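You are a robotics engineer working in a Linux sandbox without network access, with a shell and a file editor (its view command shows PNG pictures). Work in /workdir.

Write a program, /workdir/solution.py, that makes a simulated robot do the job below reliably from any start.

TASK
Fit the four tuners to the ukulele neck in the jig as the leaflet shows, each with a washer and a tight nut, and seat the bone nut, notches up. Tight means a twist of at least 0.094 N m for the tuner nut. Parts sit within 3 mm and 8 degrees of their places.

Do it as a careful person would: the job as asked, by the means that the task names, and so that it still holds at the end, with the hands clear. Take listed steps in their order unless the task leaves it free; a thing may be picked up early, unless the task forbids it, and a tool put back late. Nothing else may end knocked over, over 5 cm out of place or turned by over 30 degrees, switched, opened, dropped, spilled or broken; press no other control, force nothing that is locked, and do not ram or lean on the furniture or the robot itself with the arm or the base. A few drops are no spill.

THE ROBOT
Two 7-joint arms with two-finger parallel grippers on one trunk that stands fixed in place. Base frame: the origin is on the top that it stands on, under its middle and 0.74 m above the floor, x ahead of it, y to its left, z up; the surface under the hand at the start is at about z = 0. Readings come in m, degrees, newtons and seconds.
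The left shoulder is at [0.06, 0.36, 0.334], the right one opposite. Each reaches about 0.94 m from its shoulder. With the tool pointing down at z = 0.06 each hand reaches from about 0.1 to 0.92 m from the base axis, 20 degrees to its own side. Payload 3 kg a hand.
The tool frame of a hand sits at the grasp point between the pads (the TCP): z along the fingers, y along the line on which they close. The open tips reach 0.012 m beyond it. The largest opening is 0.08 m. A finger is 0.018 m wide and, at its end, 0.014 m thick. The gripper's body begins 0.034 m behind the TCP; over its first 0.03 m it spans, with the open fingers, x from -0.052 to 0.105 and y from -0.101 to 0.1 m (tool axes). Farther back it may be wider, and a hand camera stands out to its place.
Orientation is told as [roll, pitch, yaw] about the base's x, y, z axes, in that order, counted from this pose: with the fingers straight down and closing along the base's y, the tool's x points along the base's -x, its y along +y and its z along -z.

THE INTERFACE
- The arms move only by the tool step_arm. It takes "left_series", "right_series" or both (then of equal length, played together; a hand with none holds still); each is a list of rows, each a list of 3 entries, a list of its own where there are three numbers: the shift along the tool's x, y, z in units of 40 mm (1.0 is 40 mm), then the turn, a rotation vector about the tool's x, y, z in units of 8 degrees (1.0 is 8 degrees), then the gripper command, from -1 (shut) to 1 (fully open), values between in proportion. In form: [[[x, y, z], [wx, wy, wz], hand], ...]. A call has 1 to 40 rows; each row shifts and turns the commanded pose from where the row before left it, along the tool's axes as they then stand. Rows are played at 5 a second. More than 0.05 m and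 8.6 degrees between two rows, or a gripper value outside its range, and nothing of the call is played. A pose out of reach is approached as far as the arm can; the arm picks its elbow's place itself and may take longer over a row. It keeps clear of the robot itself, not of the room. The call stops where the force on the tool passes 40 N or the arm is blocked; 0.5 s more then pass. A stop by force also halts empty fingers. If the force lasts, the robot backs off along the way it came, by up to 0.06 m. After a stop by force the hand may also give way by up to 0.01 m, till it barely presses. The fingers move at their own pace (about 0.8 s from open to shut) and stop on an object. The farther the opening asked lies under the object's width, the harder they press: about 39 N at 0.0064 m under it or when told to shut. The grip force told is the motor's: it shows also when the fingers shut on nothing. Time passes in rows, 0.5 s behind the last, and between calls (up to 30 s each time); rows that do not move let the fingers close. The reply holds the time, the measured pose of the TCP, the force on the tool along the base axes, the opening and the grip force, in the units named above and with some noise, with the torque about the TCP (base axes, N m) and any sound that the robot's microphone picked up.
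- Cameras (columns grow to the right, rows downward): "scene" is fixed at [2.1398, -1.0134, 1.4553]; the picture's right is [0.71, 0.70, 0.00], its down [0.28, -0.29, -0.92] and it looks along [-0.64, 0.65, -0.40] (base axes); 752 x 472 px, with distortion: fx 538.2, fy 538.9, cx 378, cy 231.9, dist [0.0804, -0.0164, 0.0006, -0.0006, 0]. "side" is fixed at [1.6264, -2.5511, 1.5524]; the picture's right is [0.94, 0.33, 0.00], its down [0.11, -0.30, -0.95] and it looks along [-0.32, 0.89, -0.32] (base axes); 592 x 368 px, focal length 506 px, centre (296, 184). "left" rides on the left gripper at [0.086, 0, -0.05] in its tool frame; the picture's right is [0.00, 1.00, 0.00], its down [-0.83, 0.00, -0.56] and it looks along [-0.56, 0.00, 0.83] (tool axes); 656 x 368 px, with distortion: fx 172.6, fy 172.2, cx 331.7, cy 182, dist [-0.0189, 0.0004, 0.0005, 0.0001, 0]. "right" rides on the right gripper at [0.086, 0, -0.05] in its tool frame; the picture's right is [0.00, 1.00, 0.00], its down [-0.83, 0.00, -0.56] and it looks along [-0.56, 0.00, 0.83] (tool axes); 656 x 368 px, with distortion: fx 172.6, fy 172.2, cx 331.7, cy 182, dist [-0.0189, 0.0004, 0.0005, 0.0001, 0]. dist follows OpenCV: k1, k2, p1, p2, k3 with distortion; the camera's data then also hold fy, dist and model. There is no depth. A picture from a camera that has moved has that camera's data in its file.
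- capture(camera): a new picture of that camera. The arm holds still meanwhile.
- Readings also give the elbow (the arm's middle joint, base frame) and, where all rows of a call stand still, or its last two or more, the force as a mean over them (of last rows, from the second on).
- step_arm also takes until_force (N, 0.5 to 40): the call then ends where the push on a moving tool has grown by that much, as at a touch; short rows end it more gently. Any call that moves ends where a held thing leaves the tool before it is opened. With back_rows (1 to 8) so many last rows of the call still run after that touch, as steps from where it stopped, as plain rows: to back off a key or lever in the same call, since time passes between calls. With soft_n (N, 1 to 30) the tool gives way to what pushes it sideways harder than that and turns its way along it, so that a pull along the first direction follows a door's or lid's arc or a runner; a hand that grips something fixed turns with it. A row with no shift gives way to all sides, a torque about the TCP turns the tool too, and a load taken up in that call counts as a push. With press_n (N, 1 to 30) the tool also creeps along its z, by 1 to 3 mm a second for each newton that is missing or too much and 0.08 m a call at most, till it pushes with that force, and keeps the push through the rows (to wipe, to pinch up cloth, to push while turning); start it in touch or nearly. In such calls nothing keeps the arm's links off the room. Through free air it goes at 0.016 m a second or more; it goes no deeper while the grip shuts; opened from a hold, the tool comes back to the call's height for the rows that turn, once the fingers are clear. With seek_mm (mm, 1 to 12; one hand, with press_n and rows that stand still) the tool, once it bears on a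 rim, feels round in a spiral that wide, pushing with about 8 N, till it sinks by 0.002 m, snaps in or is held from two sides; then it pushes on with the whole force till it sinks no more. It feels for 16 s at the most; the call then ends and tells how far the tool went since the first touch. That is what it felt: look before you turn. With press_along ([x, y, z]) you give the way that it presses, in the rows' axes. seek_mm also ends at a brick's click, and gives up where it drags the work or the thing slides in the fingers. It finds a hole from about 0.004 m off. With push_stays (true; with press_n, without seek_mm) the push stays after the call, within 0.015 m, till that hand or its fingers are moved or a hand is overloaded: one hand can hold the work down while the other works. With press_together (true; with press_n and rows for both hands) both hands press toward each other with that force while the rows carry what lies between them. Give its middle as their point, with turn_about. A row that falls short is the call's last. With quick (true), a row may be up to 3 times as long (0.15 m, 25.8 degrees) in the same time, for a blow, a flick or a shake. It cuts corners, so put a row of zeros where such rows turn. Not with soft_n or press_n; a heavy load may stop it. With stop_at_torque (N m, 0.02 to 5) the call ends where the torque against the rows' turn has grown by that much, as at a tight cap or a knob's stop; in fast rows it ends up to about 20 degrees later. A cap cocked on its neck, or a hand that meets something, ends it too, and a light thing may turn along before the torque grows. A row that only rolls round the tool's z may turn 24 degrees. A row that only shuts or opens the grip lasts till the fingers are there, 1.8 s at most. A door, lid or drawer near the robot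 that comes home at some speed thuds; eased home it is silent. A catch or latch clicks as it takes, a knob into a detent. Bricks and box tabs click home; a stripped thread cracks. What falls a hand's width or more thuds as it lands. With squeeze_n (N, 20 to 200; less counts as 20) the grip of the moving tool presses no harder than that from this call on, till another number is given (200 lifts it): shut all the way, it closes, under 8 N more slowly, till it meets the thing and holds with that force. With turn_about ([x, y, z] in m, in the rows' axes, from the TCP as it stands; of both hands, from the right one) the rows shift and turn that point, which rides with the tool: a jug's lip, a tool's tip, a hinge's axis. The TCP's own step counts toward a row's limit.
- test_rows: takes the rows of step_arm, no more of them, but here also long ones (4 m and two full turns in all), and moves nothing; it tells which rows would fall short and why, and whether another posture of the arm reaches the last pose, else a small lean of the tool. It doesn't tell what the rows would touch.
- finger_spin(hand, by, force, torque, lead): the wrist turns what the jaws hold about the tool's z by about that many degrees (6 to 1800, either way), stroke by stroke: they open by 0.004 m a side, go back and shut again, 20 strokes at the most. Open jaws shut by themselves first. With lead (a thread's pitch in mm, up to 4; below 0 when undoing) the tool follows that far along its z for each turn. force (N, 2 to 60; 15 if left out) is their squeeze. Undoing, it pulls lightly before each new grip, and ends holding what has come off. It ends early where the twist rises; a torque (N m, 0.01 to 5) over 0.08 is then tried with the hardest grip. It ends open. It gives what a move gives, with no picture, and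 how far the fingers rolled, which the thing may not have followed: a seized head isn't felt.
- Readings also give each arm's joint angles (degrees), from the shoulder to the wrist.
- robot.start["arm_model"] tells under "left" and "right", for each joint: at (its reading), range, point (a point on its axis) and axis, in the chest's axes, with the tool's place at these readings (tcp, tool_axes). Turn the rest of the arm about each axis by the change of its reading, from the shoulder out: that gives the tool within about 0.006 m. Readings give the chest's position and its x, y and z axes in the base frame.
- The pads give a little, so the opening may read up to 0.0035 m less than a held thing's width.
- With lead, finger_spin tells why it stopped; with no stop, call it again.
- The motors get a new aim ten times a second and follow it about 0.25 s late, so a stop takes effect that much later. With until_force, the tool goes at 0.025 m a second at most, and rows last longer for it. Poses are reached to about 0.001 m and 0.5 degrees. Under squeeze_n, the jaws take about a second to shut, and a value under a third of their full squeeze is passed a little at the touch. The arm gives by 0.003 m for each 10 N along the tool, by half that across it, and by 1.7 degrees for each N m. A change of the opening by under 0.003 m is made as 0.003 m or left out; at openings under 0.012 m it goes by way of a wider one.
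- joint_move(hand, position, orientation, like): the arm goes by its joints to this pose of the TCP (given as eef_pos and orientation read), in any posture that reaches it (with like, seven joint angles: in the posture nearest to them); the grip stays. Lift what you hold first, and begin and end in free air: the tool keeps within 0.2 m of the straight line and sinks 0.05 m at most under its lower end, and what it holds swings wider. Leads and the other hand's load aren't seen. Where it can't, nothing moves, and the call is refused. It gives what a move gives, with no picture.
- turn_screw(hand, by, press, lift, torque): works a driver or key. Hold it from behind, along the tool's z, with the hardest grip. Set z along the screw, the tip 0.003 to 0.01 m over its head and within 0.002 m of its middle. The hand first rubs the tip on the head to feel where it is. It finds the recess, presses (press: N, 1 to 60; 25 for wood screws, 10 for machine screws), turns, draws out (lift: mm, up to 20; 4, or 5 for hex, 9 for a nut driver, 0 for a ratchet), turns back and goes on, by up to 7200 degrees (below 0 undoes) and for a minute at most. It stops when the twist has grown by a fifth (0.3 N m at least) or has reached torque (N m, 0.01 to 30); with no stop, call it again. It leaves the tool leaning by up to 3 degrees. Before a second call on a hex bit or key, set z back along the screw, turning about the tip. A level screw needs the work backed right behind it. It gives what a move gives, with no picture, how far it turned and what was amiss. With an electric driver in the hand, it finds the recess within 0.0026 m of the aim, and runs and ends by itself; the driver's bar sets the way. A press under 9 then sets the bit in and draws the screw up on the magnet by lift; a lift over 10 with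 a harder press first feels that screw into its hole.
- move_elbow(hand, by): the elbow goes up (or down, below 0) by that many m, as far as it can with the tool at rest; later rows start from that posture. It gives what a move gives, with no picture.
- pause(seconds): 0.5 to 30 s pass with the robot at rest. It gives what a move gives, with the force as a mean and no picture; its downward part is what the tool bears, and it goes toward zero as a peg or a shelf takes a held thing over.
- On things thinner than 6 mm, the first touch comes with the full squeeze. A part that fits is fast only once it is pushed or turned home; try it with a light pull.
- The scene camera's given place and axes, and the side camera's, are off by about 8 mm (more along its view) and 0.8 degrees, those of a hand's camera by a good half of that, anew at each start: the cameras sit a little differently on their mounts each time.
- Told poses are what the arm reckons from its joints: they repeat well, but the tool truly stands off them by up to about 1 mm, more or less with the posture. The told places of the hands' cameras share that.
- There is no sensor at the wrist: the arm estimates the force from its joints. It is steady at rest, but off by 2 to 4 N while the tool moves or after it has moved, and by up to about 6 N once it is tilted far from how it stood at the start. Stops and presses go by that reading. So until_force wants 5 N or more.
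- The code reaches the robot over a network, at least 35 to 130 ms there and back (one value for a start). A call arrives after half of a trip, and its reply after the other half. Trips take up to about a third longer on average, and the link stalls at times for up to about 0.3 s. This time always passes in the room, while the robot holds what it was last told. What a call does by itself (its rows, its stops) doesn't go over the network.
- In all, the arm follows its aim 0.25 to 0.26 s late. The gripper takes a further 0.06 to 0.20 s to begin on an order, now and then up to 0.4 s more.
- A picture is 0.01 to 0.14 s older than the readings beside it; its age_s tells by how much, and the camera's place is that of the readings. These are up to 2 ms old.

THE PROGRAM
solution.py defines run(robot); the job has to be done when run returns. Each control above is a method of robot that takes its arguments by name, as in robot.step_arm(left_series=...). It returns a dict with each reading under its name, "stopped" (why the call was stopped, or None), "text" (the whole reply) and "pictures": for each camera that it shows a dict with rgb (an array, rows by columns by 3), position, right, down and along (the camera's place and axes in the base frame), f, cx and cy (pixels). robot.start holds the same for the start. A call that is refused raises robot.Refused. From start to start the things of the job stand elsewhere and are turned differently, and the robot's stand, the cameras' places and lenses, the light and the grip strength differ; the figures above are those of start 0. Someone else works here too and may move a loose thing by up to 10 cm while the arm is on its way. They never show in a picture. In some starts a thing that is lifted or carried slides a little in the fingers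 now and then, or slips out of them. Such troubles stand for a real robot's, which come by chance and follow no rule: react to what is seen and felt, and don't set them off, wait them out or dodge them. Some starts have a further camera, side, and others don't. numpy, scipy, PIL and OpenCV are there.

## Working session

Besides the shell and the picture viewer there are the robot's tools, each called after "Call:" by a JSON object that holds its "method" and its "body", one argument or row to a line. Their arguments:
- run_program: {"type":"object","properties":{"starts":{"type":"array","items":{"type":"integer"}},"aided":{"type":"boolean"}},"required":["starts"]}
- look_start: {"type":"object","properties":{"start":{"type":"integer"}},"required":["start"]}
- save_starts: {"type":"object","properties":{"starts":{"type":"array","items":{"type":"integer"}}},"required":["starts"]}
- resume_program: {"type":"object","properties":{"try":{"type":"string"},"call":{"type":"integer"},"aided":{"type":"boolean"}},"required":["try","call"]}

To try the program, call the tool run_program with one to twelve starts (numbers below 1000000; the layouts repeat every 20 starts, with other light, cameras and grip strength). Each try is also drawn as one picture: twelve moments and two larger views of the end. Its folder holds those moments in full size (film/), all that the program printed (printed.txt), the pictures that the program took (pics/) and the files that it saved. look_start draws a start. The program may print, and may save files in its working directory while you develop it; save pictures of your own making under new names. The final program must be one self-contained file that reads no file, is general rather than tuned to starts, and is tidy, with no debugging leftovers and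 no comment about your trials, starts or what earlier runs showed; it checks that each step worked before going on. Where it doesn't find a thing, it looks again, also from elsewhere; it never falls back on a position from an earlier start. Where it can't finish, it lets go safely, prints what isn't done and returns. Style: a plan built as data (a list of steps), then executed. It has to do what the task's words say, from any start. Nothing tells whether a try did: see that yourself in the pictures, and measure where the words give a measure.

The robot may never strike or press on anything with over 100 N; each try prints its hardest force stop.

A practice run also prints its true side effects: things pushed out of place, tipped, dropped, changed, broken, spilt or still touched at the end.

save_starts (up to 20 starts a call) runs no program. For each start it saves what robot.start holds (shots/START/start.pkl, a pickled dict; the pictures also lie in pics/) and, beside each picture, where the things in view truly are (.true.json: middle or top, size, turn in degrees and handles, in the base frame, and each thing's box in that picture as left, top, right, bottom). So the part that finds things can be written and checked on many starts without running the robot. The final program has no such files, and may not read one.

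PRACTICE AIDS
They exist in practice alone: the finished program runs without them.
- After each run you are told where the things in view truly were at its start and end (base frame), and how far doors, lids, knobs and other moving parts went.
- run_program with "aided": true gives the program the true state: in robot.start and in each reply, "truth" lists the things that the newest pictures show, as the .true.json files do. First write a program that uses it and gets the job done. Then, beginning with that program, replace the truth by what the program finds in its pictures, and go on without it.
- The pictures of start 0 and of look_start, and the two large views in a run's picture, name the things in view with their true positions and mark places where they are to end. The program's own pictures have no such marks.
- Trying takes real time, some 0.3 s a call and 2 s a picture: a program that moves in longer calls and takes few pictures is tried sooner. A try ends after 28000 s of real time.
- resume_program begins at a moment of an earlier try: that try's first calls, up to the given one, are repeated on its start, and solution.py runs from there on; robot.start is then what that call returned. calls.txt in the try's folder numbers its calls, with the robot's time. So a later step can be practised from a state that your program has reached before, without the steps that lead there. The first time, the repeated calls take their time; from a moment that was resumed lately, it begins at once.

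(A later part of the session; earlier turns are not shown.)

```bash
cd /workdir && cat src/80_handling.py
```

```text
# ---------------------------------------------------------------- grasps and seats

ALL_ROUND = range(0, 360, 15)


@dataclass(frozen=True, eq=False)
class Grasp:
    pose: np.ndarray  # of the tool in the part's frame, as the jaws close
    hold: np.ndarray  # of the part in the tool's frame, once it is pressed between them
    width: float
    cost: float
    lowest: float  # how far above its seat the part is brought; None if the grasp only serves to move it


def grasps(frame, width, headings, leans, pads, lowest=None, cost=0.0, skews=(0,)):
    """Grasps that close across a frame's z, lean about the closing line and have its origin at (x, z) on the pads."""
    found = []
    for heading, lean, skew, (x, z) in itertools.product(headings, leans, skews, pads):
        jaws, pad = frame @ tool_down((0, 0, 0), heading) @ turn(Y, lean), shift(-x, 0, -z)
        found.append(Grasp(jaws @ turn(X, skew) @ pad, inverse(jaws @ pad), width,
                           cost + 0.5 * abs(lean) + abs(skew) + 2 * abs(x), lowest))
    return found


def tuner_grasps(side):
    bush, knob = shift(0, 0, 26), shift(31, 5 * side, 6) @ turn(X, 90)
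    return (grasps(bush, 7.7, ALL_ROUND, steps(30, 10), [(0, 2)], -4)
            + grasps(bush, 7.7, ALL_ROUND, steps(90, 10), [(0, 2), (-4, 8), (4, 8)])
            + grasps(knob, 5.6, (0, 180), steps(180, 15), [(0, 8)], cost=30, skews=steps(20, 10)))


def neck_grasps():
    return [grasp for y in (20, 0, 45, -25, 70) for heading, lowest in ((-90, -1.5), (90, None))
            for grasp in grasps(shift(0, y, 70), 38.9 + 0.039 * y, [heading], steps(20, 10), [(0, 6)],
                                lowest, abs(y - 20) / 2)]


def washer_grasps():
    rim, headings = shift(0, 0, WASHER_HEIGHT / 2), np.arange(0, 360, 7.5)
    return [grasp for lean in steps(20, 5)
            for grasp in grasps(rim, 17, headings, [lean], [(0, 5.5 + 0.12 * abs(lean))], 9.5)
            ] + grasps(rim, 17, ALL_ROUND, [0], [(0, 11.3)], 9.5, cost=40)


def nut_grasps():
    middle, flats = shift(0, 0, NUT_HEIGHT / 2), range(0, 360, 60)
    return (grasps(middle, 13.1, flats, [0], [(0, 10)], 3)
            + grasps(middle, 13.1, flats, steps(90, 10), [(x, 10) for x in (0, -6, 6, -9, 9)])
            + grasps(middle, 14.0, ALL_ROUND, steps(90, 10), [(x, 10) for x in (0, -5, 5)], cost=25))


def bone_grasps():
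    faces, ends = (-90, 90), (0, 180)
    return (grasps(shift(0, 0, 7.5), 5, faces, [0], [(x, 10.2) for x in (0, -4, 4)], 1)
            + grasps(shift(0, 0, 6), 5, faces, steps(60, 10), [(x, 9) for x in (0, -12, 12)])
            + grasps(shift(0, 0, 5), 36, ends, steps(180, 10), [(0, 9), (-7.5, 10.9), (7.5, 10.9)]))


@dataclass(frozen=True, eq=False)
class Recipe:
    """How a part is held and where it goes."""
    seats: list  # in the jig's frame
    grasps: list
    hover: float  # height over the seat at which it is clear of everything
    entered: float  # if it stops higher than this over the seat, it stands on a rim
    force: float  # that ends the way down
    squeeze: float = 200


def over_posts(height, yaws, side=0):
    return [shift(x, y, height) @ turn(Z, yaw) for x, y in POSTS if x * side >= 0 for yaw in yaws]


RECIPES = {
    TUNERS[1]: Recipe(over_posts(POCKET_FLOOR, [0], 1), tuner_grasps(1), 14, 3.5, 12),
    TUNERS[-1]: Recipe(over_posts(POCKET_FLOOR, [180], -1), tuner_grasps(-1), 14, 3.5, 12),
    NECK: Recipe([np.eye(4)], neck_grasps(), 38, 2, 12),
    WASHER: Recipe(over_posts(HEAD_TOP, range(0, 360, 30)), washer_grasps(), 24, 15, 5, squeeze=20),
    NUT: Recipe(over_posts(HEAD_TOP + WASHER_HEIGHT, range(0, 360, 30)), nut_grasps(), 23, 10, 6),
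    BONE: Recipe([shift(0, SLOT_Y, SLOT_FLOOR) @ turn(Z, yaw) for yaw in (-90, 90)], bone_grasps(), 12, 2.2, 8)}
MARGINS = [(14, 3.0, 0), (9, 1.5, 20), (5, 0.5, 50)]  # opening over the part's width, room kept, cost
RELEASE = 9  # how much wider than the part the jaws open to let go


def drawn_back(pose, length):
    """A tool pose drawn back along the jaws' faces, as nearly upward as they allow."""
    return shift(*length * unit(Z - pose[2, 1] * pose[:3, 1])) @ pose


def hand_tilt(pose):
    return 180 - tilt(pose)


def attitudes(shape, hold, width):
    """Tool poses that set a held part on a floor at the origin, by how upright they leave it."""
    hand = np.vstack([finger_shape(round(width + RELEASE)).corners, HAND.corners + 3 * Z])
    options = []
    for lean in steps(55, 5):
        tool = FINGERS_DOWN @ turn(Y, lean)
        bottom = apply(tool @ hold, shape.corners)[:, 2].min()
        fall = max(0, bottom - apply(tool, hand)[:, 2].min() + 1)
        if fall < 5:
            options.append((tilt(tool @ hold) + 0.3 * abs(lean) + 3 * fall, raised(tool, fall + 0.5 - bottom)))
    return sorted(options, key=lambda option: option[0])


# ---------------------------------------------------------------- taking and putting down

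class Handler(Stock):
    """Plans and makes the moves with a part in the hand."""

    def jaws_fit(self, arm, pose, opening, margin, ignore=None):
        """Whether the hand can come down to a pose with this opening, keeping a margin to its sides."""
        return (all(arm.reaches(drawn_back(pose, back), 3, 170) for back in (0, 40))
                and self.room(arm, pose, opening, ignore) > -0.4
                and all(self.room(arm, drawn_back(pose, back), opening, ignore) > margin
                        for back in (margin + 0.6, 10, 20, 30, 40)))

    def takings(self, part, rate):
        """Arm, grasp and opening for each way to take a part, roomy and well rated ones first."""
        options = []
        for rank, arm in enumerate(self.arms_for(part.centre)):
            for grasp in RECIPES[part.shape].grasps:
                pose = part.pose @ grasp.pose
                cost = rate(arm, grasp) if hand_tilt(pose) < 52 else None
                if cost is not None:
                    cost += 100 * rank + hand_tilt(pose) / 2 + arm.strain(pose)
                    options += [(cost + extra, arm, grasp, grasp.width + wider, margin)
                                for wider, margin, extra in MARGINS]
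        for _, arm, grasp, opening, margin in sorted(options, key=lambda option: option[0]):
            pose, shut = part.pose @ grasp.pose, grasp.width + 2
            if (self.jaws_fit(arm, pose, opening, margin) and self.room(arm, pose, shut, part) > -0.4
                    and Thing(finger_shape(round(shut)), np.eye(4)).clearance(Thing(part.shape, grasp.hold)) > 0):
                yield arm, grasp, opening

    def free_seats(self, arm, part, grasp):
        """Seats that are not yet taken, and the tool pose at each, the least strained first."""
        taken = [other.seat[:3, 3] for other in self.fitted(part.kind) if other is not part]
        options = [(seat, raised(self.jig.pose @ seat @ grasp.pose, max(0, grasp.lowest)))
                   for seat in RECIPES[part.shape].seats
                   if all(flat_distance(seat[:3, 3], place) > 5 for place in taken)]
        return sorted(options, key=lambda option: arm.strain(option[1]))

    def fittings(self, part):
        """Arm, grasp, opening and seat for each way to fit a part from where it lies."""
        def rate(arm, grasp):
            if grasp.lowest is None or (part is self.neck and arm is self.right):
                return None
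            if part.shape in (WASHER, NUT):
                return grasp.cost
            return min((grasp.cost + arm.strain(pose) for _, pose in self.free_seats(arm, part, grasp)), default=None)

        for arm, grasp, opening in self.takings(part, rate):
            for seat, pose in self.free_seats(arm, part, grasp):
                if arm.reaches(pose) and self.jaws_fit(arm, pose, grasp.width + RELEASE, 0.5, part):
                    yield arm, grasp, opening, seat
                    break

    def resting_places(self, arm, part, hold, width):
        """Tool poses that leave a part on a clear spot, as upright as may be."""
        if part is self.neck:
            rest = self.mat.pose @ shift(165, 0, REST_TOP - HEAD_BOTTOM + 1)
            poses = [rest @ about(HEAD.centre, turn(Z, yaw)) @ inverse(hold) for yaw in sorted(steps(12, 3), key=abs)]
        else:
            heights = Ground([thing for thing in self.things if thing is not part])
            disc = np.vstack([ring(radius, 0, 40) for radius in range(4, 56, 6)])
            places = apply(self.mat.pose, grid(np.arange(-50, 215, 12), steps(460, 12)).reshape(-1, 3))
            places = [place + heights.under(place) * Z for place in places
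                      if np.ptp(heights.under(place + disc)) == 0 and heights.under(place) < MAT_TOP + 1]
            places.sort(key=lambda place: flat_distance(place, part.centre) + flat_distance(place, arm.shoulder + 430 * X))
            poses = [shift(*place) @ turn(Z, yaw + self.swing) @ shift(*-apply(tool @ hold, part.shape.centre)[:2]) @ tool
                     for _, tool in attitudes(part.shape, hold, width)[:3] for place in places[:30:5]
                     for yaw in sorted(steps(180, 30), key=lambda yaw: abs(yaw + 45 * arm.side))]
        for pose in poses:
            if (arm.reaches(pose) and self.jaws_fit(arm, pose, width + RELEASE, 0.5, part)
                    and all(Thing(part.shape, raised(pose @ hold, 3)).clearance(thing) > 0
                            for thing in self.things if thing is not part)):
                yield pose

    def take_to_fit(self, part):
        """Take a part so that it can be fitted; gives the arm, the grasp and the seat, or None."""
        for arm, grasp, opening, seat in itertools.islice(self.fittings(part), 20):
            if self.take(arm, part, grasp, opening):
                return arm, grasp, seat
        return None

    def rearrange(self, part):
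        """Move a part that cannot be fitted from where it lies to a clear spot."""
        def rate(_, grasp):
            costs = [0] if part is self.neck else [cost for cost, _ in attitudes(part.shape, grasp.hold, grasp.width)]
            return costs[0] + grasp.cost / 2 if costs else None

        for arm, grasp, opening in itertools.islice(self.takings(part, rate), 60):
            can_rest = next(self.resting_places(arm, part, grasp.hold, grasp.width), None) is not None
            if can_rest and self.take(arm, part, grasp, opening):
                return self.set_aside(arm)
        raise Trouble("there is no room to take hold of the part")

    def reach_round(self, arm, part, grasp, opening):
        """Bring the open jaws down round a part; tells whether the arm has a way there."""
        pose = part.pose @ grasp.pose
        self.call_on(arm).asked_opening = opening
        way = self.route(arm, drawn_back(pose, 40))
        if way is None or not arm.can_follow(way + [pose]):
            return False
        self.follow(arm, way)
        self.check_still_there(part, arm.look())
        arm.move(drawn_back(pose, 20), stride=10)
        arm.move(pose, stride=4, until_force=8)
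        if gap(arm.pose, pose)[0] > 2:
            raise Trouble("the jaws met something on their way down")
        arm.centre_jaws(pose)
        return True

    def take(self, arm, part, grasp, opening):
        """Grip and lift a part; tells whether the arm has a way there."""
        if not self.reach_round(arm, part, grasp, opening):
            return False
        miss = (inverse(arm.pose) @ part.pose @ grasp.pose)[:3, 3]
        arm.grip(0, RECIPES[part.shape].squeeze)
        if not arm.holds(grasp.width):
            arm.grip(opening)
            raise Trouble("the jaws did not close on the part")
        arm.load, arm.hold, arm.held_width = part, shift(miss[0], 0, miss[2]) @ grasp.hold, grasp.width
        if not arm.move(raised(arm.aim, 60 if part is self.neck else 25), stride=8) or not arm.holds(grasp.width):
            raise Trouble("the part did not come up with the jaws")
        return True

    def check_still_there(self, part, view):
        hiding = self.screens(part.centre, part)
        pose = fit(part.shape, part.pose, [view], FLAT, COARSE[2:], hiding)
        found, expected = support(part.shape, pose, [view], hiding)
        moved = found < 0.2 * (expected - 15) or np.linalg.norm(apply(pose, part.shape.centre) - part.centre) > 3
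        if moved and not part.snags:
            raise (Astray if part is self.neck else Trouble)("the part has moved")

    def let_go(self, arm):
        arm.load = None
        arm.grip(arm.held_width + RELEASE)
        arm.move(drawn_back(arm.aim, 30), stride=8)

    def set_aside(self, arm):
        for pose in itertools.islice(self.resting_places(arm, arm.load, arm.hold, arm.held_width), 12):
            way = self.route(arm, raised(pose, 20))
            if way and arm.can_follow(way + [pose]):
                self.follow(arm, way)
                arm.move(pose, stride=3, until_force=7)
                return self.let_go(arm)
        raise Trouble("there is no clear spot to put the part down")

    def check_hold(self, arm, views):
        pass

    def over(self, arm, seat, height):
        """The tool pose that has its load this high over a seat."""
        return raised(self.jig.pose @ seat @ inverse(arm.hold), height)

    def insert(self, arm, seat, lowest):
        """Lower the load into its seat, trying small offsets while it lands on a rim."""
        recipe = RECIPES[arm.load.shape]
        views = self.follow_jig(arm, tool_yaw(self.over(arm, seat, 0)))
        self.travel(arm, self.over(arm, seat, recipe.hover))
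        self.check_hold(arm, views + [arm.look()])
        height = recipe.hover
        for offset in np.vstack([ring(0, 0, 1), ring(0.8, 0, 5), ring(1.6, 0, 8)]):
            aside = shift(*offset)
            if offset.any():
                arm.move(raised(arm.aim, height - self.height_over(arm, seat)), aside @ self.over(arm, seat, height))
            arm.move(aside @ self.over(arm, seat, lowest), stride=2, until_force=recipe.force)
            if self.height_over(arm, seat) < recipe.entered or not arm.holds(arm.held_width):
                return
            height = self.height_over(arm, seat) + 2.5
        raise Trouble("the part does not go into its place")

    def height_over(self, arm, seat):
        return arm.pose[2, 3] - self.over(arm, seat, 0)[2, 3]
```

```bash
cd /workdir && cat src/90_job.py; cat dev/trace.py; cat dev/snap.py dev/ed.py
```

```text
# ---------------------------------------------------------------- the job

NUT_TORQUE = 0.16  # N m, well over what counts as tight
THREAD_PITCH = 1.0


class Job(Handler):
    """The steps of the leaflet."""

    def seat_of(self, part):
        """The seat in which a part is seen to sit, if any."""
        local = inverse(self.jig.pose) @ part.pose
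        seat = min(RECIPES[part.shape].seats, key=lambda seat: sum(gap(seat, local)))
        distance, angle = gap(seat, local)
        return seat if distance < 2.2 and (tilt(local) if part.shape in (WASHER, NUT) else angle) < 7 else None

    def post_under(self, nut):
        """The seat of the post on which a nut stands upright, if any."""
        local = inverse(self.jig.pose) @ nut.pose
        seat = min(RECIPES[NUT].seats, key=lambda seat: sum(gap(seat, local)))
        return seat if flat_distance(seat[:3, 3], local[:3, 3]) < 2.2 and tilt(local) < 12 else None

    def fit_part(self, kind, count):
        """Fit one more small part, so that this many of its kind are in place."""
        for _ in range(4):
            if len(self.fitted(kind)) >= count:
                return
            part = self.locate(kind)
            try:
                if kind is NUT_KIND and self.post_under(part) is not None:
                    self.finish_nut(part)
                elif self.seat_of(part) is not None:
                    part.seat = self.seat_of(part)
                else:
                    self.bring_home(part)
            finally:
                part.snags += part.seat is None
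        if len(self.fitted(kind)) < count:
            raise Trouble(f"the {kind.name} could not be set up for fitting")

    def bring_home(self, part):
        taken = self.take_to_fit(part)
        if taken is None:
            return self.rearrange(part)
        arm, grasp, seat = taken
        self.insert(arm, seat, grasp.lowest)
        if part.kind is NUT_KIND and arm.holds(grasp.width):
            return self.tighten(arm, part, seat, grasp)
        self.let_go(arm)
        part.put(self.jig.pose @ seat)
        if part.kind is BONE_KIND:
            self.press_home(arm, part)
        self.confirm(arm, part, seat)

    def confirm(self, arm, part, seat):
        """Look whether a part sits in its seat."""
        part.seat = seat
        try:
            seated = self.inspect(arm, part) and part.kind is not NUT_KIND and self.seat_of(part) is not None
        finally:
            part.seat = None
        if not seated:
            raise Trouble(f"the {part.kind.name} is not seen in its place")
        part.seat = self.seat_of(part)
        self.move_jig(self.jig.pose)

    def finish_nut(self, nut):
        """Tighten a nut that is already on its post."""
        seat = self.post_under(nut)
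        nut.put(self.jig.pose @ shift(*seat[:2, 3], nut.pose[2, 3]) @ turn(Z, bearing((inverse(self.jig.pose) @ nut.pose)[:3, 0])))
        for arm, grasp, opening in self.takings(nut, lambda _, grasp: None if grasp.lowest is None else 0):
            if self.reach_round(arm, nut, grasp, opening):
                return self.tighten(arm, nut, seat, grasp)
        raise Trouble("the nut on the post cannot be reached")

    def tighten(self, arm, nut, seat, grasp):
        """Run a nut down its thread till the twist has twice risen to the torque."""
        lowest = (self.jig.pose @ seat @ grasp.pose)[2, 3]
        arm.load, arm.held_width, stops = None, grasp.width, 0
        for _ in range(8):
            arm.read(self.robot.finger_spin(hand=arm.name, by=720, force=15, torque=NUT_TORQUE, lead=THREAD_PITCH))
            arm.forget_aim()
            arm.asked_opening, height = arm.opening, arm.pose[2, 3] - lowest
            stops += "twist" in (arm.reply["stopped"] or "")
            if stops == 2:
                break
            if height < -0.5:
                arm.move(raised(arm.aim, -height))
        self.let_go(arm)
        nut.put(raised(self.jig.pose @ seat, max(0, height)))
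        if stops < 2 or height > 2:
            raise Trouble("the nut does not get tight on its washer")
        nut.seat = seat

    def press_home(self, arm, part):
        """Push the bone nut down with the shut fingertips."""
        top = tool_down(apply(part.pose, (0, 0, BONE_HEIGHT + FINGERTIP)), tool_yaw(arm.aim))
        arm.grip(0)
        arm.move(raised(top, 10), stride=8)
        arm.move(raised(top, -5), stride=1, until_force=14)
        arm.move(raised(top, 25), stride=8)

    def make_room(self):
        """Move away the parts that the hand could not get at with the neck in the jig."""
        lying = self.neck.pose
        for part in self.loose(NUT_KIND) + self.loose(BONE_KIND):
            self.neck.put(self.jig.pose)
            near = NECK.distance(apply(inverse(self.jig.pose), [part.centre + 50 * Z]))[0] < 80
            hemmed_in = near and next(self.takings(part, lambda *_: 0), None) is None
            self.neck.put(lying)
            if hemmed_in and part.snags < 2 and part in self.things:
                part.snags += 1
                if self.inspect(self.call_on(self.arms_for(part.centre)[0]), part):
                    self.rearrange(part)

    def fit_neck(self):
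        """Lower the neck over the posts with the left hand while the right one watches."""
        self.follow_jig(self.call_on(self.right), 90)
        if self.seat_of(self.neck) is None:
            taken = self.take_to_fit(self.neck)
            if taken is None:
                self.rearrange(self.neck)
                self.find_fixtures()
                taken = self.take_to_fit(self.neck)
            if taken is None:
                raise Trouble("the neck cannot be taken so that it fits")
            arm, grasp, seat = taken
            hover = RECIPES[NECK].hover
            self.travel(arm, self.over(arm, seat, hover + 4))
            self.watch_neck(self.looks(self.right, apply(self.neck.pose, HEAD_MIDDLE), [(60, 0)], 95, 90))
            for height in (hover, hover - 3, 25, 14, 5):
                arm.move(self.over(arm, seat, height), stride=2, until_force=RECIPES[NECK].force)
                self.watch_neck([self.right.look()])
            arm.move(self.over(arm, seat, grasp.lowest), stride=2, until_force=RECIPES[NECK].force)
            self.let_go(arm)
        views = self.looks(self.call_on(self.left), apply(self.jig.pose, HEAD_MIDDLE), AROUND, 105, count=3)
        pose, score = best_fit(NECK, [self.neck.pose], views, (2, 2, 3, 1, 1, 1), COARSE, self.fitted(TUNER_KIND))
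        self.neck.put(pose)
        if score < 0.3 or self.seat_of(self.neck) is None:
            raise Astray("the neck is not seen to lie in the jig")
        self.neck.seat = np.eye(4)
        self.move_jig(self.jig.pose)

    def watch_neck(self, views):
        """Measure how the neck lies in the left hand."""
        frame = self.neck.pose @ shift(*HEAD_MIDDLE)
        pose = fit(NECK, self.neck.pose, views, (3, 3, 3, 1, 1, 0.5), COARSE, frame=frame)
        if match(NECK, pose, views, self.fitted(TUNER_KIND)) < 0.28:
            raise Trouble("the neck's head is not seen where it should be")
        self.left.hold = inverse(self.left.pose) @ pose
        self.neck.put(pose)

    def clear_hands(self):
        self.park(self.left)
        self.park(self.right)

    def recover(self):
        """After a trouble: back away from the work, and put down what is still held."""
        reply, loads = self.robot.pause(seconds=1), [self.left.load, self.right.load]
        for arm in (self.left, self.right):
            arm.read(reply)
            arm.forget_aim()
            if arm.load and arm.opening < 0.5:
                lost, arm.load = arm.load, None
                if lost.kind:
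                    self.forget(lost)
            if arm.pose[2, 3] < 130:
                arm.move(drawn_back(arm.aim, 45), stride=8, until_force=15)
        for arm in (self.left, self.right):
            if arm.load:
                self.set_aside(self.call_on(arm))
        if self.neck and self.neck in loads:
            self.find_fixtures()


@dataclass(frozen=True)
class Step:
    name: str
    action: object
    arguments: tuple = ()


def one_by_one(kind, name):
    return [Step(f"{name} {count}", Job.fit_part, (kind, count)) for count in range(1, kind.count + 1)]


PLAN = [
    Step("find the jig and the neck", Job.find_fixtures),
    Step("calibrate the left camera", Job.calibrate, ("left",)),
    Step("find the small parts", Job.survey, (SURVEY_CENTRES[1], KINDS[1:])),
    Step("calibrate the right camera", Job.calibrate, ("right",)),
    Step("find the tuners", Job.survey, (SURVEY_CENTRES[0], KINDS[:1])),
    *one_by_one(TUNER_KIND, "put in tuner"),
    Step("make room for the neck", Job.make_room),
    Step("lower the neck over the posts", Job.fit_neck),
    *one_by_one(WASHER_KIND, "put on washer"),
    *one_by_one(NUT_KIND, "screw on and tighten nut"),
    Step("seat the bone nut", Job.fit_part, (BONE_KIND, 1)),
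    Step("move the hands clear", Job.clear_hands)]
SWINGS = (0, 45, -45, 90, -90, 20)  # one for each try of a step


def carry_out(job, step):
    """Try a step till it works; tells whether it did."""
    trouble = None
    for job.swing in SWINGS:
        try:
            if trouble:
                job.recover()
            if isinstance(trouble, Astray):
                job.find_fixtures()
            step.action(job, *step.arguments)
            return True
        except (Trouble, job.robot.Refused) as error:
            print(f"{step.name}: {error}")
            trouble, job.mirages = error, []
    return False


def run(robot):
    job = Job(robot)
    for number, step in enumerate(PLAN):
        if not carry_out(job, step):
            print("Not done:", "; ".join(step.name for step in PLAN[number:-1]))
            carry_out(job, Step("let go", Job.recover))
            carry_out(job, PLAN[-1])
            return
    print("The tuners, washers, nuts and the bone nut are fitted.")

import functools, io, os, traceback
LOG=open('log.txt','w',buffering=1); TRUTH={}; SHOT=[0]; CALLS=[0]
def log(*a): print(*a,file=LOG)
def f1(v): return '('+' '.join('%.1f'%x for x in np.ravel(v))+')'
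def name_of(t): return t.kind.name if t.kind else 'neck'
def terr(t):
    key={'tuner':'ukulele tuner','nut':'tuner nut','bone nut':'bone','washer':'washer','neck':'ukulele neck'}[name_of(t)]
    c=[np.array(x['centre'])*1000 for x in TRUTH.get('now',[]) if key in x['name']]
    return '' if not c else ' true%+.1f'%min(np.linalg.norm(x-t.centre) for x in c)
def show(j,t): L=inverse(j.jig.pose)@t.pose; return f"{name_of(t)}{'-' if t.shape is TUNERS[-1] else ''} {f1(L[:3,3])} y{bearing(L[:3,0]):.0f} t{tilt(L):.0f} s{t.score:.2f}{terr(t)}"
NAMED={}
for _k,_v in list(globals().items()):
    if isinstance(_v,(Shape,Kind)) or _k in ("Job","Arm","Thing"): NAMED[_k]=_v
NAMED.update(T1=TUNERS[1],T2=TUNERS[-1])
class _P(pickle.Pickler):
    def persistent_id(self,o):
        if o is ROBOT[0]: return 'robot'
        for k,v in NAMED.items():
            if o is v: return k
class _U(pickle.Unpickler):
    def persistent_load(self,k): return ROBOT[0] if k=='robot' else NAMED[k]
ROBOT=[None]
def stash(j,name,**extra):
    r=[a.reply for a in (j.left,j.right)]; j.left.reply=j.right.reply=None
    _P(open(name+'.pkl','wb')).dump(dict(job=j,**extra)); j.left.reply,j.right.reply=r
def unstash(f): return _U(open(f,'rb')).load()
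def vmeta(V): return [dict(n=v.n,name=v.arm.name,tool=v.tool,opening=v.op) for v in V]
def hook(cls,name):
    def deco(f):
        old=getattr(cls,name)
        def new(*a,**k): return f(old,*a,**k)
        setattr(cls,name,new)
        for s in PLAN:
            if s.action is old: object.__setattr__(s,'action',new)
    return deco
class Spy:
    def __init__(s,r): s.r=r; s.start=r.start; s.Refused=r.Refused
    def __getattr__(s,n):
        def call(**k):
            CALLS[0]+=1; out=getattr(s.r,n)(**k)
            if n=='capture': SHOT[0]+=1; TRUTH['now']=out.get('truth',[])
            if out.get('stopped') and 'until_force' not in k and n!='finger_spin' or any('out of reach' in x for x in out): log('   STOP',CALLS[0],n,(out.get('stopped') or 'out of reach')[:110])
            for x in out:
                if 'sound' in x or 'heard' in x: log('   SOUND',CALLS[0],out[x])
            if n=='finger_spin': log('   spin',out.get('fingers rolled'),f1(np.array(out[k['hand']+'_eef_pos'])*1000),(out.get('stopped') or '')[:50])
            return out
        return call
@hook(Arm,'look')
def _(old,a): v=old(a); v.n=SHOT[0]; v.op=a.opening; LASTV.append(v); del LASTV[:-6]; return v
LASTV=[]
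def snap(j,tag,V,**extra): stash(j,f'k{V[-1].n:03d}_{tag}',views=vmeta(V),**extra)
@hook(Job,'find_fixtures')
def _(old,j):
    old(j); V=LASTV[-3:]; log(' fixtures jig',desc(j.jig.pose),'%.2f'%match(JIG,j.jig.pose,V,[j.neck]),show(j,j.neck),'%.2f'%match(NECK,j.neck.pose,V),'leaf',f1(j.leaflet.pose[:2,3]),'%.2f'%match(LEAFLET,j.leaflet.pose,V))
@hook(Job,'calibrate')
def _(old,j,n): old(j,n); log(' cal',n,desc(j.jig.pose),'%.2f'%match(JIG,j.jig.pose,LASTV[-5:],[j.neck]))
@hook(Job,'notice')
def _(old,j,kind,V,c,r):
    b=list(j.things); old(j,kind,V,c,r)
    for t in j.things:
        if t not in b: log('  noticed',V[-1].n,show(j,t))
@hook(Job,'survey')
def _(old,j,c,k): log(' survey',f1(c)); old(j,c,k); snap(j,'survey',LASTV[-5:])
@hook(Job,'second_look')
def _(old,j,p,V):
    snap(j,'look%d'%j.things.index(p),V); f=old(j,p,V); log('  look',V[-1].n,show(j,f),'moved %.1f'%np.linalg.norm(f.centre-p.centre)); return f
@hook(Job,'check_still_there')
def _(old,j,p,v):
    snap(j,'still%d'%j.things.index(p),[v]); h=j.screens(p.centre,p); q=fit(p.shape,p.pose,[v],FLAT,COARSE[2:],h); a,b=support(p.shape,q,[v],h); log('  hover',v.n,'m%.2f w%.0f'%(a/b,b),f1(apply(q,p.shape.centre)-p.centre)); old(j,p,v)
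@hook(Job,'take')
def _(old,j,a,p,g,o):
    q=p.pose@g.pose; r=old(j,a,p,g,o); log('  take',a.name,name_of(p),r,'tilt %.0f yaw %.0f open+%.0f cost %.0f'%(hand_tilt(q),tool_yaw(q),o-g.width,g.cost),'w%.1f'%a.opening,'miss',f1((a.hold-g.hold)[:3,3]) if r else ''); return r
@hook(Job,'set_aside')
def _(old,j,a): p=a.load; old(j,a); log('  set aside',show(j,p))
@hook(Job,'follow_jig')
def _(old,j,a,yaw=None):
    b=j.jig.pose
    try: return old(j,a,yaw)
    finally:
        V=LASTV[-3:]; snap(j,'jig',V); n=j.jig.pose; d=apply(n,HEAD_MIDDLE)-apply(b,HEAD_MIDDLE); log('  jig',V[-1].n,f1(d[:2]),'m%.2f'%match(JIG if j.neck.seat is None else NECK,n,V,[t for t in j.things[4:] if t is not a.load]))
def toff(a):
    t=a.load; key={'tuner':'ukulele tuner','nut':'tuner nut','bone nut':'bone','washer':'washer','neck':'ukulele neck'}[name_of(t)]
    c=[np.array(x['centre'])*1000 for x in TRUTH.get('now',[]) if key in x['name']]
    return None if not c else (min(c,key=lambda x:np.linalg.norm(x-t.centre))-t.centre)@a.pose[:3,:3]
@hook(Job,'check_hold')
def _(old,j,a,V):
    p=a.load; b=a.hold; v=V[-1]; o=toff(a); snap(j,'hold',V,off=o,truth=TRUTH.get('now')); m=[match(p.shape,w.tool@b,[w]) for w in V]
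    try: old(j,a,V)
    finally: log('  hold',v.n,'m',' '.join('%.2f'%x for x in m),'w%.1f'%a.opening,'true',o is not None and f1(o),'' if a.hold is b else 'CHANGED '+f1(apply(a.hold,p.shape.centre)-apply(b,p.shape.centre))+f1(turn_vector(a.hold@inverse(b))))
@hook(Job,'insert')
def _(old,j,a,seat,low):
    m=Arm.move
    def move(s,*p,**k):
        r=m(s,*p,**k)
        if 'until_force' in k: log('   tap',f1((s.pose-j.over(s,seat,0))[:3,3]),'free' if r else 'touch')
        return r
    Arm.move=move
    try: old(j,a,seat,low)
    finally: Arm.move=m
@hook(Job,'watch_neck')
def _(old,j,V):
    snap(j,'neck',V); b=j.neck.pose; old(j,V); L=inverse(j.jig.pose)@j.neck.pose; log('  watch',V[-1].n,'head',f1(apply(L,HEAD_MIDDLE)-HEAD_MIDDLE),f1(turn_vector(L)),'corr',f1(apply(j.neck.pose,HEAD_MIDDLE)-apply(b,HEAD_MIDDLE)),'m%.2f'%match(NECK,j.neck.pose,V))
@hook(Job,'seat_of')
def _(old,j,p):
    r=old(j,p)
    if p is j.neck: L=inverse(j.jig.pose)@p.pose; log('  neck at',f1(apply(L,HEAD_MIDDLE)-HEAD_MIDDLE),f1(turn_vector(L)))
    return r
_carry,_run=carry_out,run
def carry_out(j,step):
    n=PLAN.index(step) if step in PLAN else 99; stash(j,'step%02d'%n); log(f'== {n} {step.name} call {CALLS[0]} real {_time.time()-T0:.0f}'); return _carry(j,step)
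_print=print
def print(*a,**k):
    _print(*a,**k)
    if 'file' not in k: _print('!!',CALLS[0],*a,file=LOG)
def run(robot):
    global T0; T0=_time.time(); ROBOT[0]=robot=Spy(robot)
    try:
        if robot.start.get('pictures') and not robot.start.get('time_s'): return _run(robot)
        f,n=open('/workdir/dev/resume.txt').read().split(); j=unstash(f'/workdir/runs/{f}/step{int(n):02d}.pkl')['job']
        for step in PLAN[int(n):]:
            if not carry_out(j,step): break
    except Exception: log(traceback.format_exc()); raise
    finally: log('end real %.0f calls %d'%(_time.time()-T0,CALLS[0]))
exec(open('/workdir/dev/lib.py').read())
NAMED={k:v for k,v in globals().items() if isinstance(v,(Shape,Kind)) or k in ('Job','Arm','Thing')}; NAMED.update(T1=TUNERS[1],T2=TUNERS[-1])
class _U(pickle.Unpickler):
    def persistent_load(self,k): return None if k=='robot' else NAMED[k]
def rd(run): return glob.glob(f'/workdir/runs/{run}*')[0]
def pics(run): return sorted(f for f in glob.glob(rd(run)+'/pics/*.png') if not f.split('/')[-1].startswith('000'))
def snapf(f):
    d=_U(open(f,'rb')).load(); j=d['job']; V=[]; P=sorted(p for p in glob.glob(f.rsplit('/',1)[0]+'/pics/*.png') if not p.split('/')[-1].startswith('000'))
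    for m in d.get('views',[]):
        p=P[m['n']-1]; js=json.load(open(p[:-3]+'json')); js['rgb']=cv2.imread(p)[:,:,::-1].copy(); a=getattr(j,m['name']); o=a.pose,a.opening; a.pose,a.opening=m['tool'],m['opening']; V.append(View(js,a)); a.pose,a.opening=o
    return j,V
def SN(run,n,tag=''): return snapf(sorted(glob.glob(rd(run)+f'/k{n:03d}_{tag}*.pkl'))[0])
def f1(v): return '('+' '.join('%.1f'%x for x in np.ravel(v))+')'
def holder(j): return j.left if j.left.load else j.right
def sub(f,a,b):
    f='/workdir/src/'+f; s=open(f).read(); assert s.count(a)==1,(f,a,s.count(a)); open(f,'w').write(s.replace(a,b))
def span(f,a,b,new):
    f='/workdir/src/'+f; s=open(f).read(); assert s.count(a)==1,(f,a,s.count(a)); i=s.index(a); k=s.index(b,i+1) if b else len(s); open(f,'w').write(s[:i]+new+s[k:])
```

View /workdir/v/a.png

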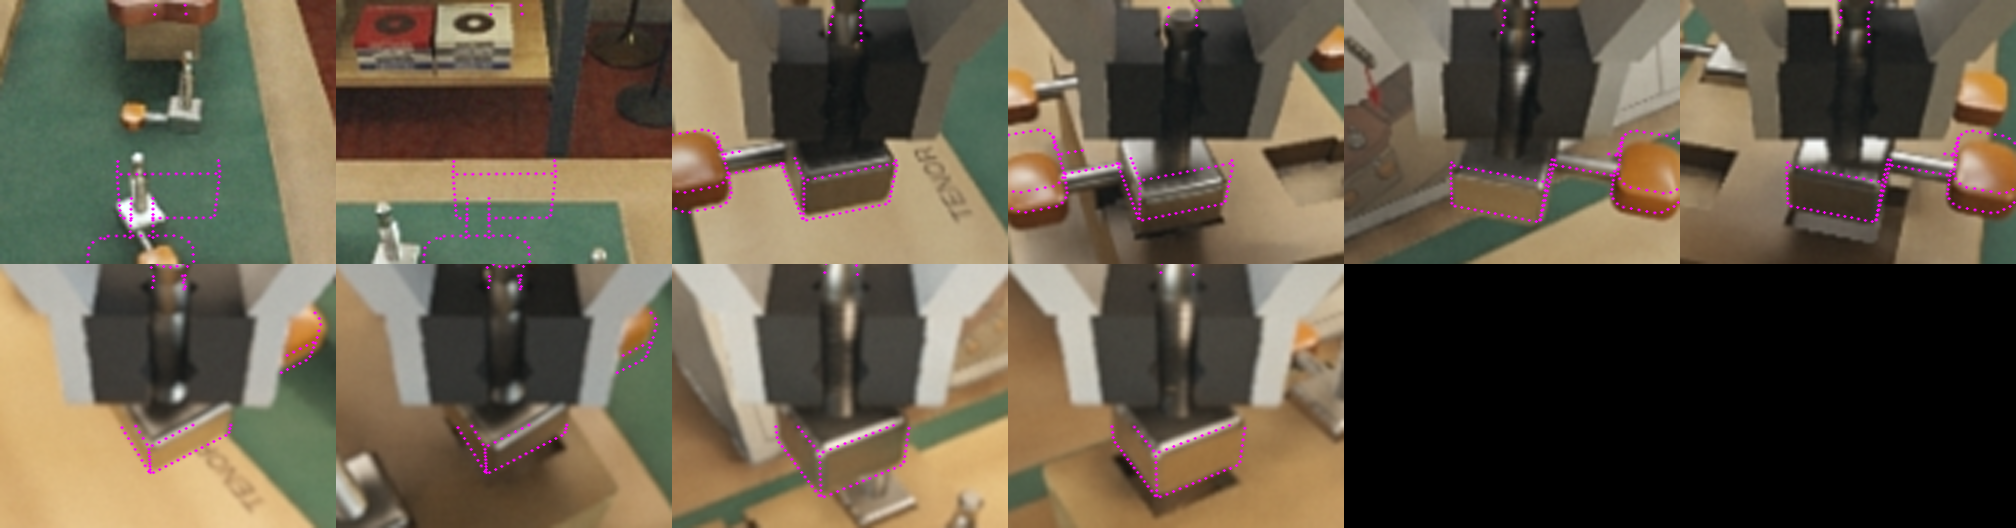

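```bash
cd /workdir && cat dev/lib.py dev/dbg.py dev/inhand.py dev/around.sh dev/fake.py dev/plan_test.py build.sh dev.sh; ls runs | tail -15
```

```text
import glob,json
for f in sorted(glob.glob('/workdir/src/*.py'))+['/workdir/dev/dbg.py']: exec(compile(open(f).read(),f,'exec'))
def pic(f,opening=80,mount=None):
    j=json.load(open(f+'.json')); j['rgb']=cv2.imread(f+'.png')[:,:,::-1].copy(); a=FakeArm(); a.opening=opening
    C=shift(*np.array(j['position'])*1000); C[:3,:3]=Rotation.from_matrix(np.stack([j['right'],j['down'],j['along']],1)).as_matrix()
    M=shift(86,0,-50); M[:3,:3]=Rotation.from_matrix(np.array([[0,1,0],[-.827,0,-.5625],[-.5625,0,.827]]).T).as_matrix()
    a.pose=C@inverse(M); a.mount=M if mount is None else mount; return View(j,a)
def ortho(v,x0,x1,y0,y1,z,k=4,grid=10):
    xs=np.arange(x0,x1,1/k); ys=np.arange(y1,y0,-1/k); P=np.dstack([*np.meshgrid(xs,ys),np.full((len(ys),len(xs)),z)])
    im=v.sample(v.rgb,v.project(P)).copy()
    for x in range(int(np.ceil(x0/grid))*grid,int(x1),grid):
        for y in range(int(np.ceil(y0/grid))*grid,int(y1),grid): cv2.circle(im,(int((x-x0)*k),int((y1-y)*k)),2 if x%50==0 and y%50==0 else 1,(255,0,255) if x%50==0 and y%50==0 else (255,255,0),-1)
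    return im
import time
def D(s,n): return loadk(f'/workdir/data/{s}/{n}.pkl')
def TR(s,name): return [t for t in pickle.load(open(f'/workdir/data/{s}/truth.pkl','rb')) if name in t['name']]
def cen(t): return np.array(t['centre'])*1000
def draw(v,items,k=1):
    im=cv2.resize(v.rgb,None,fx=k,fy=k)
    for n,it in enumerate(items):
        for q in (v.edges(*it)[1]+.5)*k-.5: cv2.circle(im,tuple(np.round(q*16).astype(int)),10,[(255,0,255),(0,255,255),(255,255,0),(0,0,255)][n%4],-1,cv2.LINE_AA,4)
    return im
def pmap(f,xs):
    import multiprocessing as mp
    cv2.setNumThreads(0)
    with mp.get_context('fork').Pool(2) as p: return p.map(f,list(xs),1)
def BIG(s):
    b=pickle.load(open('/workdir/data/big.pkl','rb'))[s]
    return b,[Thing(JIG,b['jig']),Thing(NECK,b['neck']),Thing(LEAFLET,b['leaflet']),Thing(MAT,b['mat'])]

# ---- development only
import pickle, time as _time
np.set_printoptions(precision=2, suppress=True, linewidth=160)
def desc(T): return f"{T[:3,3].round(2)} yaw {bearing(T[:3,0]):.1f} tilt {tilt(T):.1f}"
def keep(name, views, **extra):
    pickle.dump(dict(views=[dict(rgb=v.rgb,tool=v.tool,focal=v.focal,middle=v.middle,lens=v.lens,opening=2*abs(v.fingers.solids[0].corners[0,1]),mount=v.arm.mount,name=v.arm.name) for v in views],**extra),open(name+'.pkl','wb'))
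def crop(v, items, centre, w=48, k=4, h=None):
    h=h or w; u0,v0=np.round(v.project(np.array(centre,float))).astype(int); u0=int(np.clip(u0,0,655)); v0=int(np.clip(v0,0,367))
    im=cv2.copyMakeBorder(v.rgb,400,400,400,400,0)[v0+400-h:v0+400+h,u0+400-w:u0+400+w]
    im=cv2.resize(im,None,fx=k,fy=k,interpolation=cv2.INTER_CUBIC)
    for n,it in enumerate(items):
        for q in (v.edges(*it)[1]-[u0-w,v0-h]+.5)*k-.5:
            cv2.circle(im,tuple(np.round(q*16).astype(int)),14,[(255,0,255),(0,255,255),(255,255,0)][n%3],-1,cv2.LINE_AA,4)
    return im[::-1,::-1]
def tile(ims,n):
    h=max(i.shape[0] for i in ims); w=max(i.shape[1] for i in ims)
    ims=[cv2.copyMakeBorder(np.ascontiguousarray(i),0,h-i.shape[0],0,w-i.shape[1],0) for i in ims]
    ims+= [np.zeros_like(ims[0])]*(-len(ims)%n)
    return np.vstack([np.hstack(ims[i:i+n]) for i in range(0,len(ims),n)])
def save(f,im): cv2.imwrite(f,np.ascontiguousarray(im[:,:,::-1] if im.ndim==3 else im))
class FakeArm: pass
def loadk(f):
    d=pickle.load(open(f,'rb')); out=[]; arms={}
    for e in d['views']:
        a=arms.setdefault(e['name'],FakeArm()); a.mount=e['mount']; a.name=e['name']
        v=View.__new__(View); v.rgb=e['rgb']; v.arm=a; v.tool=e['tool']; v.focal=e['focal']; v.middle=e['middle']; v.lens=e['lens']; v.fingers=finger_shape(round(e['opening'])); out.append(v)
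    d['views']=out; return d
exec(open('/workdir/dev/snap.py').read())
import sys
ims=[]
for a in sys.argv[1:]:
    run,ns=a.split(':')
    for n in eval(ns):
        im=cv2.imread(pics(run)[n-1])[:,:,::-1]; c=cv2.resize(im[222:282,297:367],None,fx=4,fy=4,interpolation=cv2.INTER_CUBIC)[::-1,::-1].copy(); cv2.putText(c,f'{run}:{n}',(2,14),0,.5,(255,255,0),1); ims.append(c)
save('v/a.png',tile(ims,6))
#!/bin/bash
# around.sh folder pattern before after
grep -B${3:-3} -A${4:-0} -- "$2" runs/$1/log.txt | cut -c1-${5:-125} | sed 's/ true+[0-9.]*//; s/step_arm stopped in/st/'
exec(open('/workdir/dev/lib.py').read())
START=pickle.load(open('/workdir/shots/0/start.pkl','rb'))
PARTS=pickle.load(open('/workdir/data/parts.pkl','rb'))
KN={k.name:k for k in KINDS}
class FakeRobot:
    start=START
    class Refused(Exception): pass
    def test_rows(self,**k): return {}
def fake_move(self,*poses,**k):
    self.aim=self.pose=poses[-1]; self.opening=self.held_width if self.load else self.asked_opening
    if self.load: self.load.put(self.pose@self.hold)
    return True
def fake_job(s):
    Arm.move=fake_move; Arm.look=lambda self:None; Arm.grip=lambda self,o,q=0:setattr(self,'asked_opening',o); Arm.holds=lambda self,w:True
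    Job.check_still_there=Job.check_hold=Job.follow_jig=lambda *a,**k:None
    j=Job(FakeRobot()); b,T=BIG(s); j.things=[T[3],T[2],T[0],T[1]]; j.mat,j.leaflet,j.jig,j.neck=j.things
    for k,side,pose,*r in PARTS[s]:
        if k=='washer': continue
        kind=KN[k]; sh=kind.shapes[side<0]
        if kind is NUT_KIND and tilt(pose)>90: pose=pose@about(NUT.centre,turn(Y,180))
        j.things.append(Thing(sh,pose,kind,.5))
    for x,y in PEGS: j.things.append(Thing(WASHER,j.mat.pose@shift(x,y,18),WASHER_KIND,.8))
    return j
def nm(j,t): return t.kind.name if t.kind else {MAT:'mat',JIG:'jig',NECK:'neck',LEAFLET:'leaf'}[t.shape]
def worst(j,arm,pose,opening):
    mv=dict(fing=Thing(finger_shape(round(opening)),pose),hand=Thing(HAND,pose),fore=arm.forearm(pose))
    return min([(round(float(m.low[2]),1),k,'table') for k,m in mv.items()]+[(round(float(m.clearance(t)),1),k,nm(j,t)) for k,m in mv.items() for t in j.things])
def why(j,part,arm,fits=False,n=6):
    out=[]
    for g in RECIPES[part.shape].grasps:
        p=part.pose@g.pose
        if hand_tilt(p)<50 and (g.lowest is not None or not fits):
            w=min(worst(j,arm,p,g.width+5),worst(j,arm,p,g.width+2),worst(j,arm,drawn_back(p,10),g.width+5))
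            out.append((w,arm.reaches(p,3),f'tilt {hand_tilt(p):.0f} yaw {tool_yaw(p):.0f} w{g.width} wr {np.linalg.norm(arm.wrist(p)[0]-arm.shoulder):.0f} j7 {arm.wrist(p)[1]:.0f}'))
    for r in (True,False):
        for o in sorted([o for o in out if o[1]==r],reverse=True)[:n]: print('  ',o)
def whyroute(j,arm,end):
    start=arm.aim; tight=[(p[:3,3],j.room(arm,p)-1) for p in (start,end)]; print('   from',start[:3,3],round(tool_yaw(start)),'to',end[:3,3],round(tool_yaw(end)),round(hand_tilt(end)),[round(t[1],1) for t in tight])
    for way in list(j.ways(arm,start,end))[::3]:
        for p in between([start]+way,12,7):
            need=min([9.]+[r+.2*np.linalg.norm(p[:3,3]-q) for q,r in tight])
            if not(arm.reaches(p,0) or np.linalg.norm(p[:3,3]-start[:3,3])<40) or j.room(arm,p)<need:
                print('    ',p[:3,3].round(),round(tool_yaw(p)),'wr',round(np.linalg.norm(arm.wrist(p)[0]-arm.shoulder)),round(arm.wrist(p)[1]),worst(j,arm,p,arm.asked_opening),round(j.room(arm,p),1),round(need,1)); break
exec(open('/workdir/dev/fake.py').read())
import sys
def one(s):
    j=fake_job(s); txt=f'{s}:'; t00=time.time()
    j.clear_hands()
    take0=Job.take
    def take(self,arm,part,grasp,opening):
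        p=part.pose@grasp.pose; r=take0(self,arm,part,grasp,opening); self.last=f'{arm.name[0]}{hand_tilt(p):.0f}'+('' if opening-grasp.width>13.9 else f'/w{opening-grasp.width:.0f}')+('' if r else '!'); self.fails+=not r; return r
    j.take=take.__get__(j)
    for part in j.parts(TUNER_KIND)+[j.neck]+j.parts(WASHER_KIND)+j.parts(NUT_KIND)+j.parts(BONE_KIND):
        txt+=' '+(part.kind.name[0].upper() if part.kind else 'K'); j.fails=0; t0=time.time()
        try:
            if part is j.neck:
                j.last=''; j.inspect=lambda *a:True; j.make_room(); txt+='{'+j.last+'}' if j.last else ''
            for k in range(3):
                t=j.take_to_fit(part)
                if t: break
                t1=tilt(part.pose); j.rearrange(part); txt+=f'[{j.last} t{t1:.0f}>{tilt(part.pose):.0f}]'
                if part.kind and tilt(part.pose)<30: c=part.centre; p=about(c,onto(part.pose[:3,2],Z))@part.pose; part.put(raised(p,j.ground().under(c)-p[2,3]))
            else: txt+='NONE'; continue
            arm,grasp,seat=t; txt+=j.last if j.last[1:]!='0' else ''
            j.travel(arm,j.over(arm,seat,RECIPES[part.shape].hover)); arm.move(j.over(arm,seat,max(0,grasp.lowest))); j.let_go(arm); part.seat=seat; j.move_jig(j.jig.pose)
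        except Trouble as e:
            txt+=f'<{e}>'; j.left.load=j.right.load=None
        if j.fails: txt+=f'(f{j.fails})'
        if time.time()-t0>8: txt+=f'({time.time()-t0:.0f}s)'
    print(txt,round(time.time()-t00),flush=True)
pmap(one,eval(sys.argv[1]))
#!/bin/bash
cd /workdir; cat src/*.py "$@" > solution.py; python3 -m py_compile solution.py && wc -l solution.py; rm -rf __pycache__
#!/bin/bash
cd /workdir; ./build.sh dev/dbg.py dev/trace.py
030_start6
031_start19
032_start19
033_start19
034_start19
035_start0
035_start1
035_start10
035_start12
035_start15
035_start17
035_start2
035_start3
035_start6
035_start8
```

```bash
cd /workdir && sed -n 1,75p runs/035_start0/log.txt | cut -c1-150 | sed 's/step_arm stopped in/st/'
```

```text
== 0 find the jig and the neck call 0 real 0
 fixtures jig [388.68 -27.53   0.  ] yaw 0.2 tilt 0.0 0.50 neck (165.0 0.3 -10.8) y-0 t0 s0.00 true+19.1 0.60 leaf (179.0 -67.9) 0.42
== 1 calibrate the left camera call 11 real 31
!! 28 calibrate the left camera: the left camera's pictures do not agree on the jig
 fixtures jig [375.24 -40.54   0.  ] yaw -0.0 tilt 0.0 0.68 neck (164.8 0.6 -11.2) y0 t0 s0.00 true+1.4 0.69 leaf (166.1 -52.3) 0.57
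 cal left [374.97 -40.14   0.  ] yaw -0.2 tilt 0.0 0.83
== 2 find the small parts call 57 real 114
 survey (70.0 350.0 10.0)
  noticed 21 washer (-47.7 304.2 18.0) y-12 t0 s0.78 true+46.6
  noticed 21 washer (-1.4 257.8 18.0) y12 t0 s0.73 true+0.6
  noticed 21 washer (-1.4 303.8 18.0) y-0 t0 s0.72 true+0.4
  noticed 21 washer (-47.5 258.3 18.0) y-8 t0 s0.69 true+46.6
  noticed 21 bone nut (85.2 345.9 10.0) y113 t0 s0.62 true+0.7
  noticed 21 nut (13.5 301.8 10.0) y7 t0 s0.73 true+0.6
  noticed 21 nut (72.4 251.8 10.0) y22 t0 s0.68 true+0.9
  noticed 21 nut (197.3 357.2 10.0) y14 t0 s0.64 true+0.9
  noticed 21 nut (210.3 264.0 10.0) y-1 t0 s0.62 true+1.2
== 3 calibrate the right camera call 72 real 150
 cal right [375.24 -40.38   0.  ] yaw -0.0 tilt 0.0 0.83
== 4 find the tuners call 89 real 172
 survey (70.0 -350.0 10.0)
  noticed 31 tuner (-1.0 -374.7 2.4) y77 t16 s0.59 true+0.9
  noticed 31 tuner (177.4 -246.0 10.0) y171 t0 s0.58 true+1.6
  noticed 31 tuner- (152.7 -330.9 10.0) y-64 t0 s0.58 true+1.0
  noticed 31 tuner- (-47.4 -279.5 10.0) y101 t0 s0.51 true+1.0
== 5 put in tuner 1 call 104 real 204
  look 34 tuner (177.7 -246.2 10.0) y172 t0 s0.62 true+1.6 moved 0.6
  hover 35 m0.62 w203 (-0.0 0.3 0.0)
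  take right tuner True tilt 0 yaw -38 open+14 cost 0 w6.5 miss (0.4 0.0 0.1)
   STOP 123 st row 18 (right hand): the held thing left the tool; the commanded pose is now the measured one
  jig 35 (0.0 0.0) m0.47
!! 123 put in tuner 1: the right arm was stopped on its way
 survey (79.6 -201.9 122.8)
  noticed 40 tuner- (152.8 -331.5 10.0) y-64 t0 s0.65 true+1.4
  look 43 tuner- (152.9 -331.3 10.0) y-64 t0 s0.61 true+1.2 moved 0.2
  look 43 tuner- (152.9 -331.2 10.0) y-64 t0 s0.59 true+1.2 moved 0.4
  hover 44 m0.60 w172 (-0.3 -0.1 0.0)
  take right tuner True tilt 0 yaw -244 open+14 cost 0 w6.5 miss (-0.5 0.0 -0.1)
  jig 47 (-0.2 0.3) m0.73
  hold 48 m 0.25 0.23 0.22 0.23 w6.5 true (-0.3 0.7 -1.0) 
   tap (0.5 0.3 7.9) touch
   tap (0.6 0.2 7.8) touch
   tap (0.3 0.8 7.7) touch
   tap (-1.1 0.6 7.6) touch
   tap (-0.8 -0.8 8.0) touch
   tap (0.4 -0.4 8.1) touch
   tap (2.0 -0.2 8.1) touch
   tap (0.7 0.8 7.8) touch
   tap (0.5 1.3 7.7) touch
   tap (-1.6 1.7 7.8) touch
   tap (-1.2 0.5 7.2) touch
   tap (-1.2 -1.3 8.2) touch
   tap (0.0 -2.1 8.4) touch
   tap (0.6 -0.4 8.4) touch
!! 196 put in tuner 1: the part does not go into its place
  set aside tuner- (107.1 -305.5 10.6) y165 t0 s0.61 true+90.0
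  look 51 tuner- (175.2 -360.1 29.6) y-171 t111 s0.17 true+86.5 moved 20.3
 survey (156.4 -345.1 31.1)
  noticed 56 tuner (86.7 -197.1 10.0) y-85 t0 s0.59 true+1.0
  look 59 tuner (87.2 -197.0 10.0) y-86 t0 s0.66 true+1.1 moved 0.3
  hover 60 m0.62 w205 (0.7 -0.0 0.0)
  take right tuner True tilt 0 yaw 19 open+14 cost 0 w6.5 miss (0.7 0.0 -0.0)
  jig 63 (0.1 0.0) m0.77
  hold 64 m 0.45 0.44 0.37 0.47 w6.5 true (0.3 1.0 -0.5) 
   tap (0.1 -0.5 -0.2) touch
  look 67 tuner (19.6 -127.5 47.7) y1 t1 s0.53 true+0.9 moved 0.3
== 6 put in tuner 2 call 272 real 447
  look 70 tuner- (-47.4 -278.8 10.0) y101 t0 s0.65 true+1.3 moved 0.9
  hover 71 m0.60 w208 (0.6 0.2 0.0)
  take right tuner True tilt 10 yaw 26 open+14 cost 5 w6.5 miss (0.1 0.0 -0.4)
  jig 74 (0.1 -0.1) m0.72
  hold 75 m 0.49 0.49 0.48 0.45 w6.5 true (-0.2 -0.1 0.0) 
   tap (0.1 0.3 -0.1) touch
  look 78 tuner- (-19.4 -126.9 47.8) y179 t1 s0.51 true+0.6 moved 0.4
== 7 put in tuner 3 call 313 real 500
```

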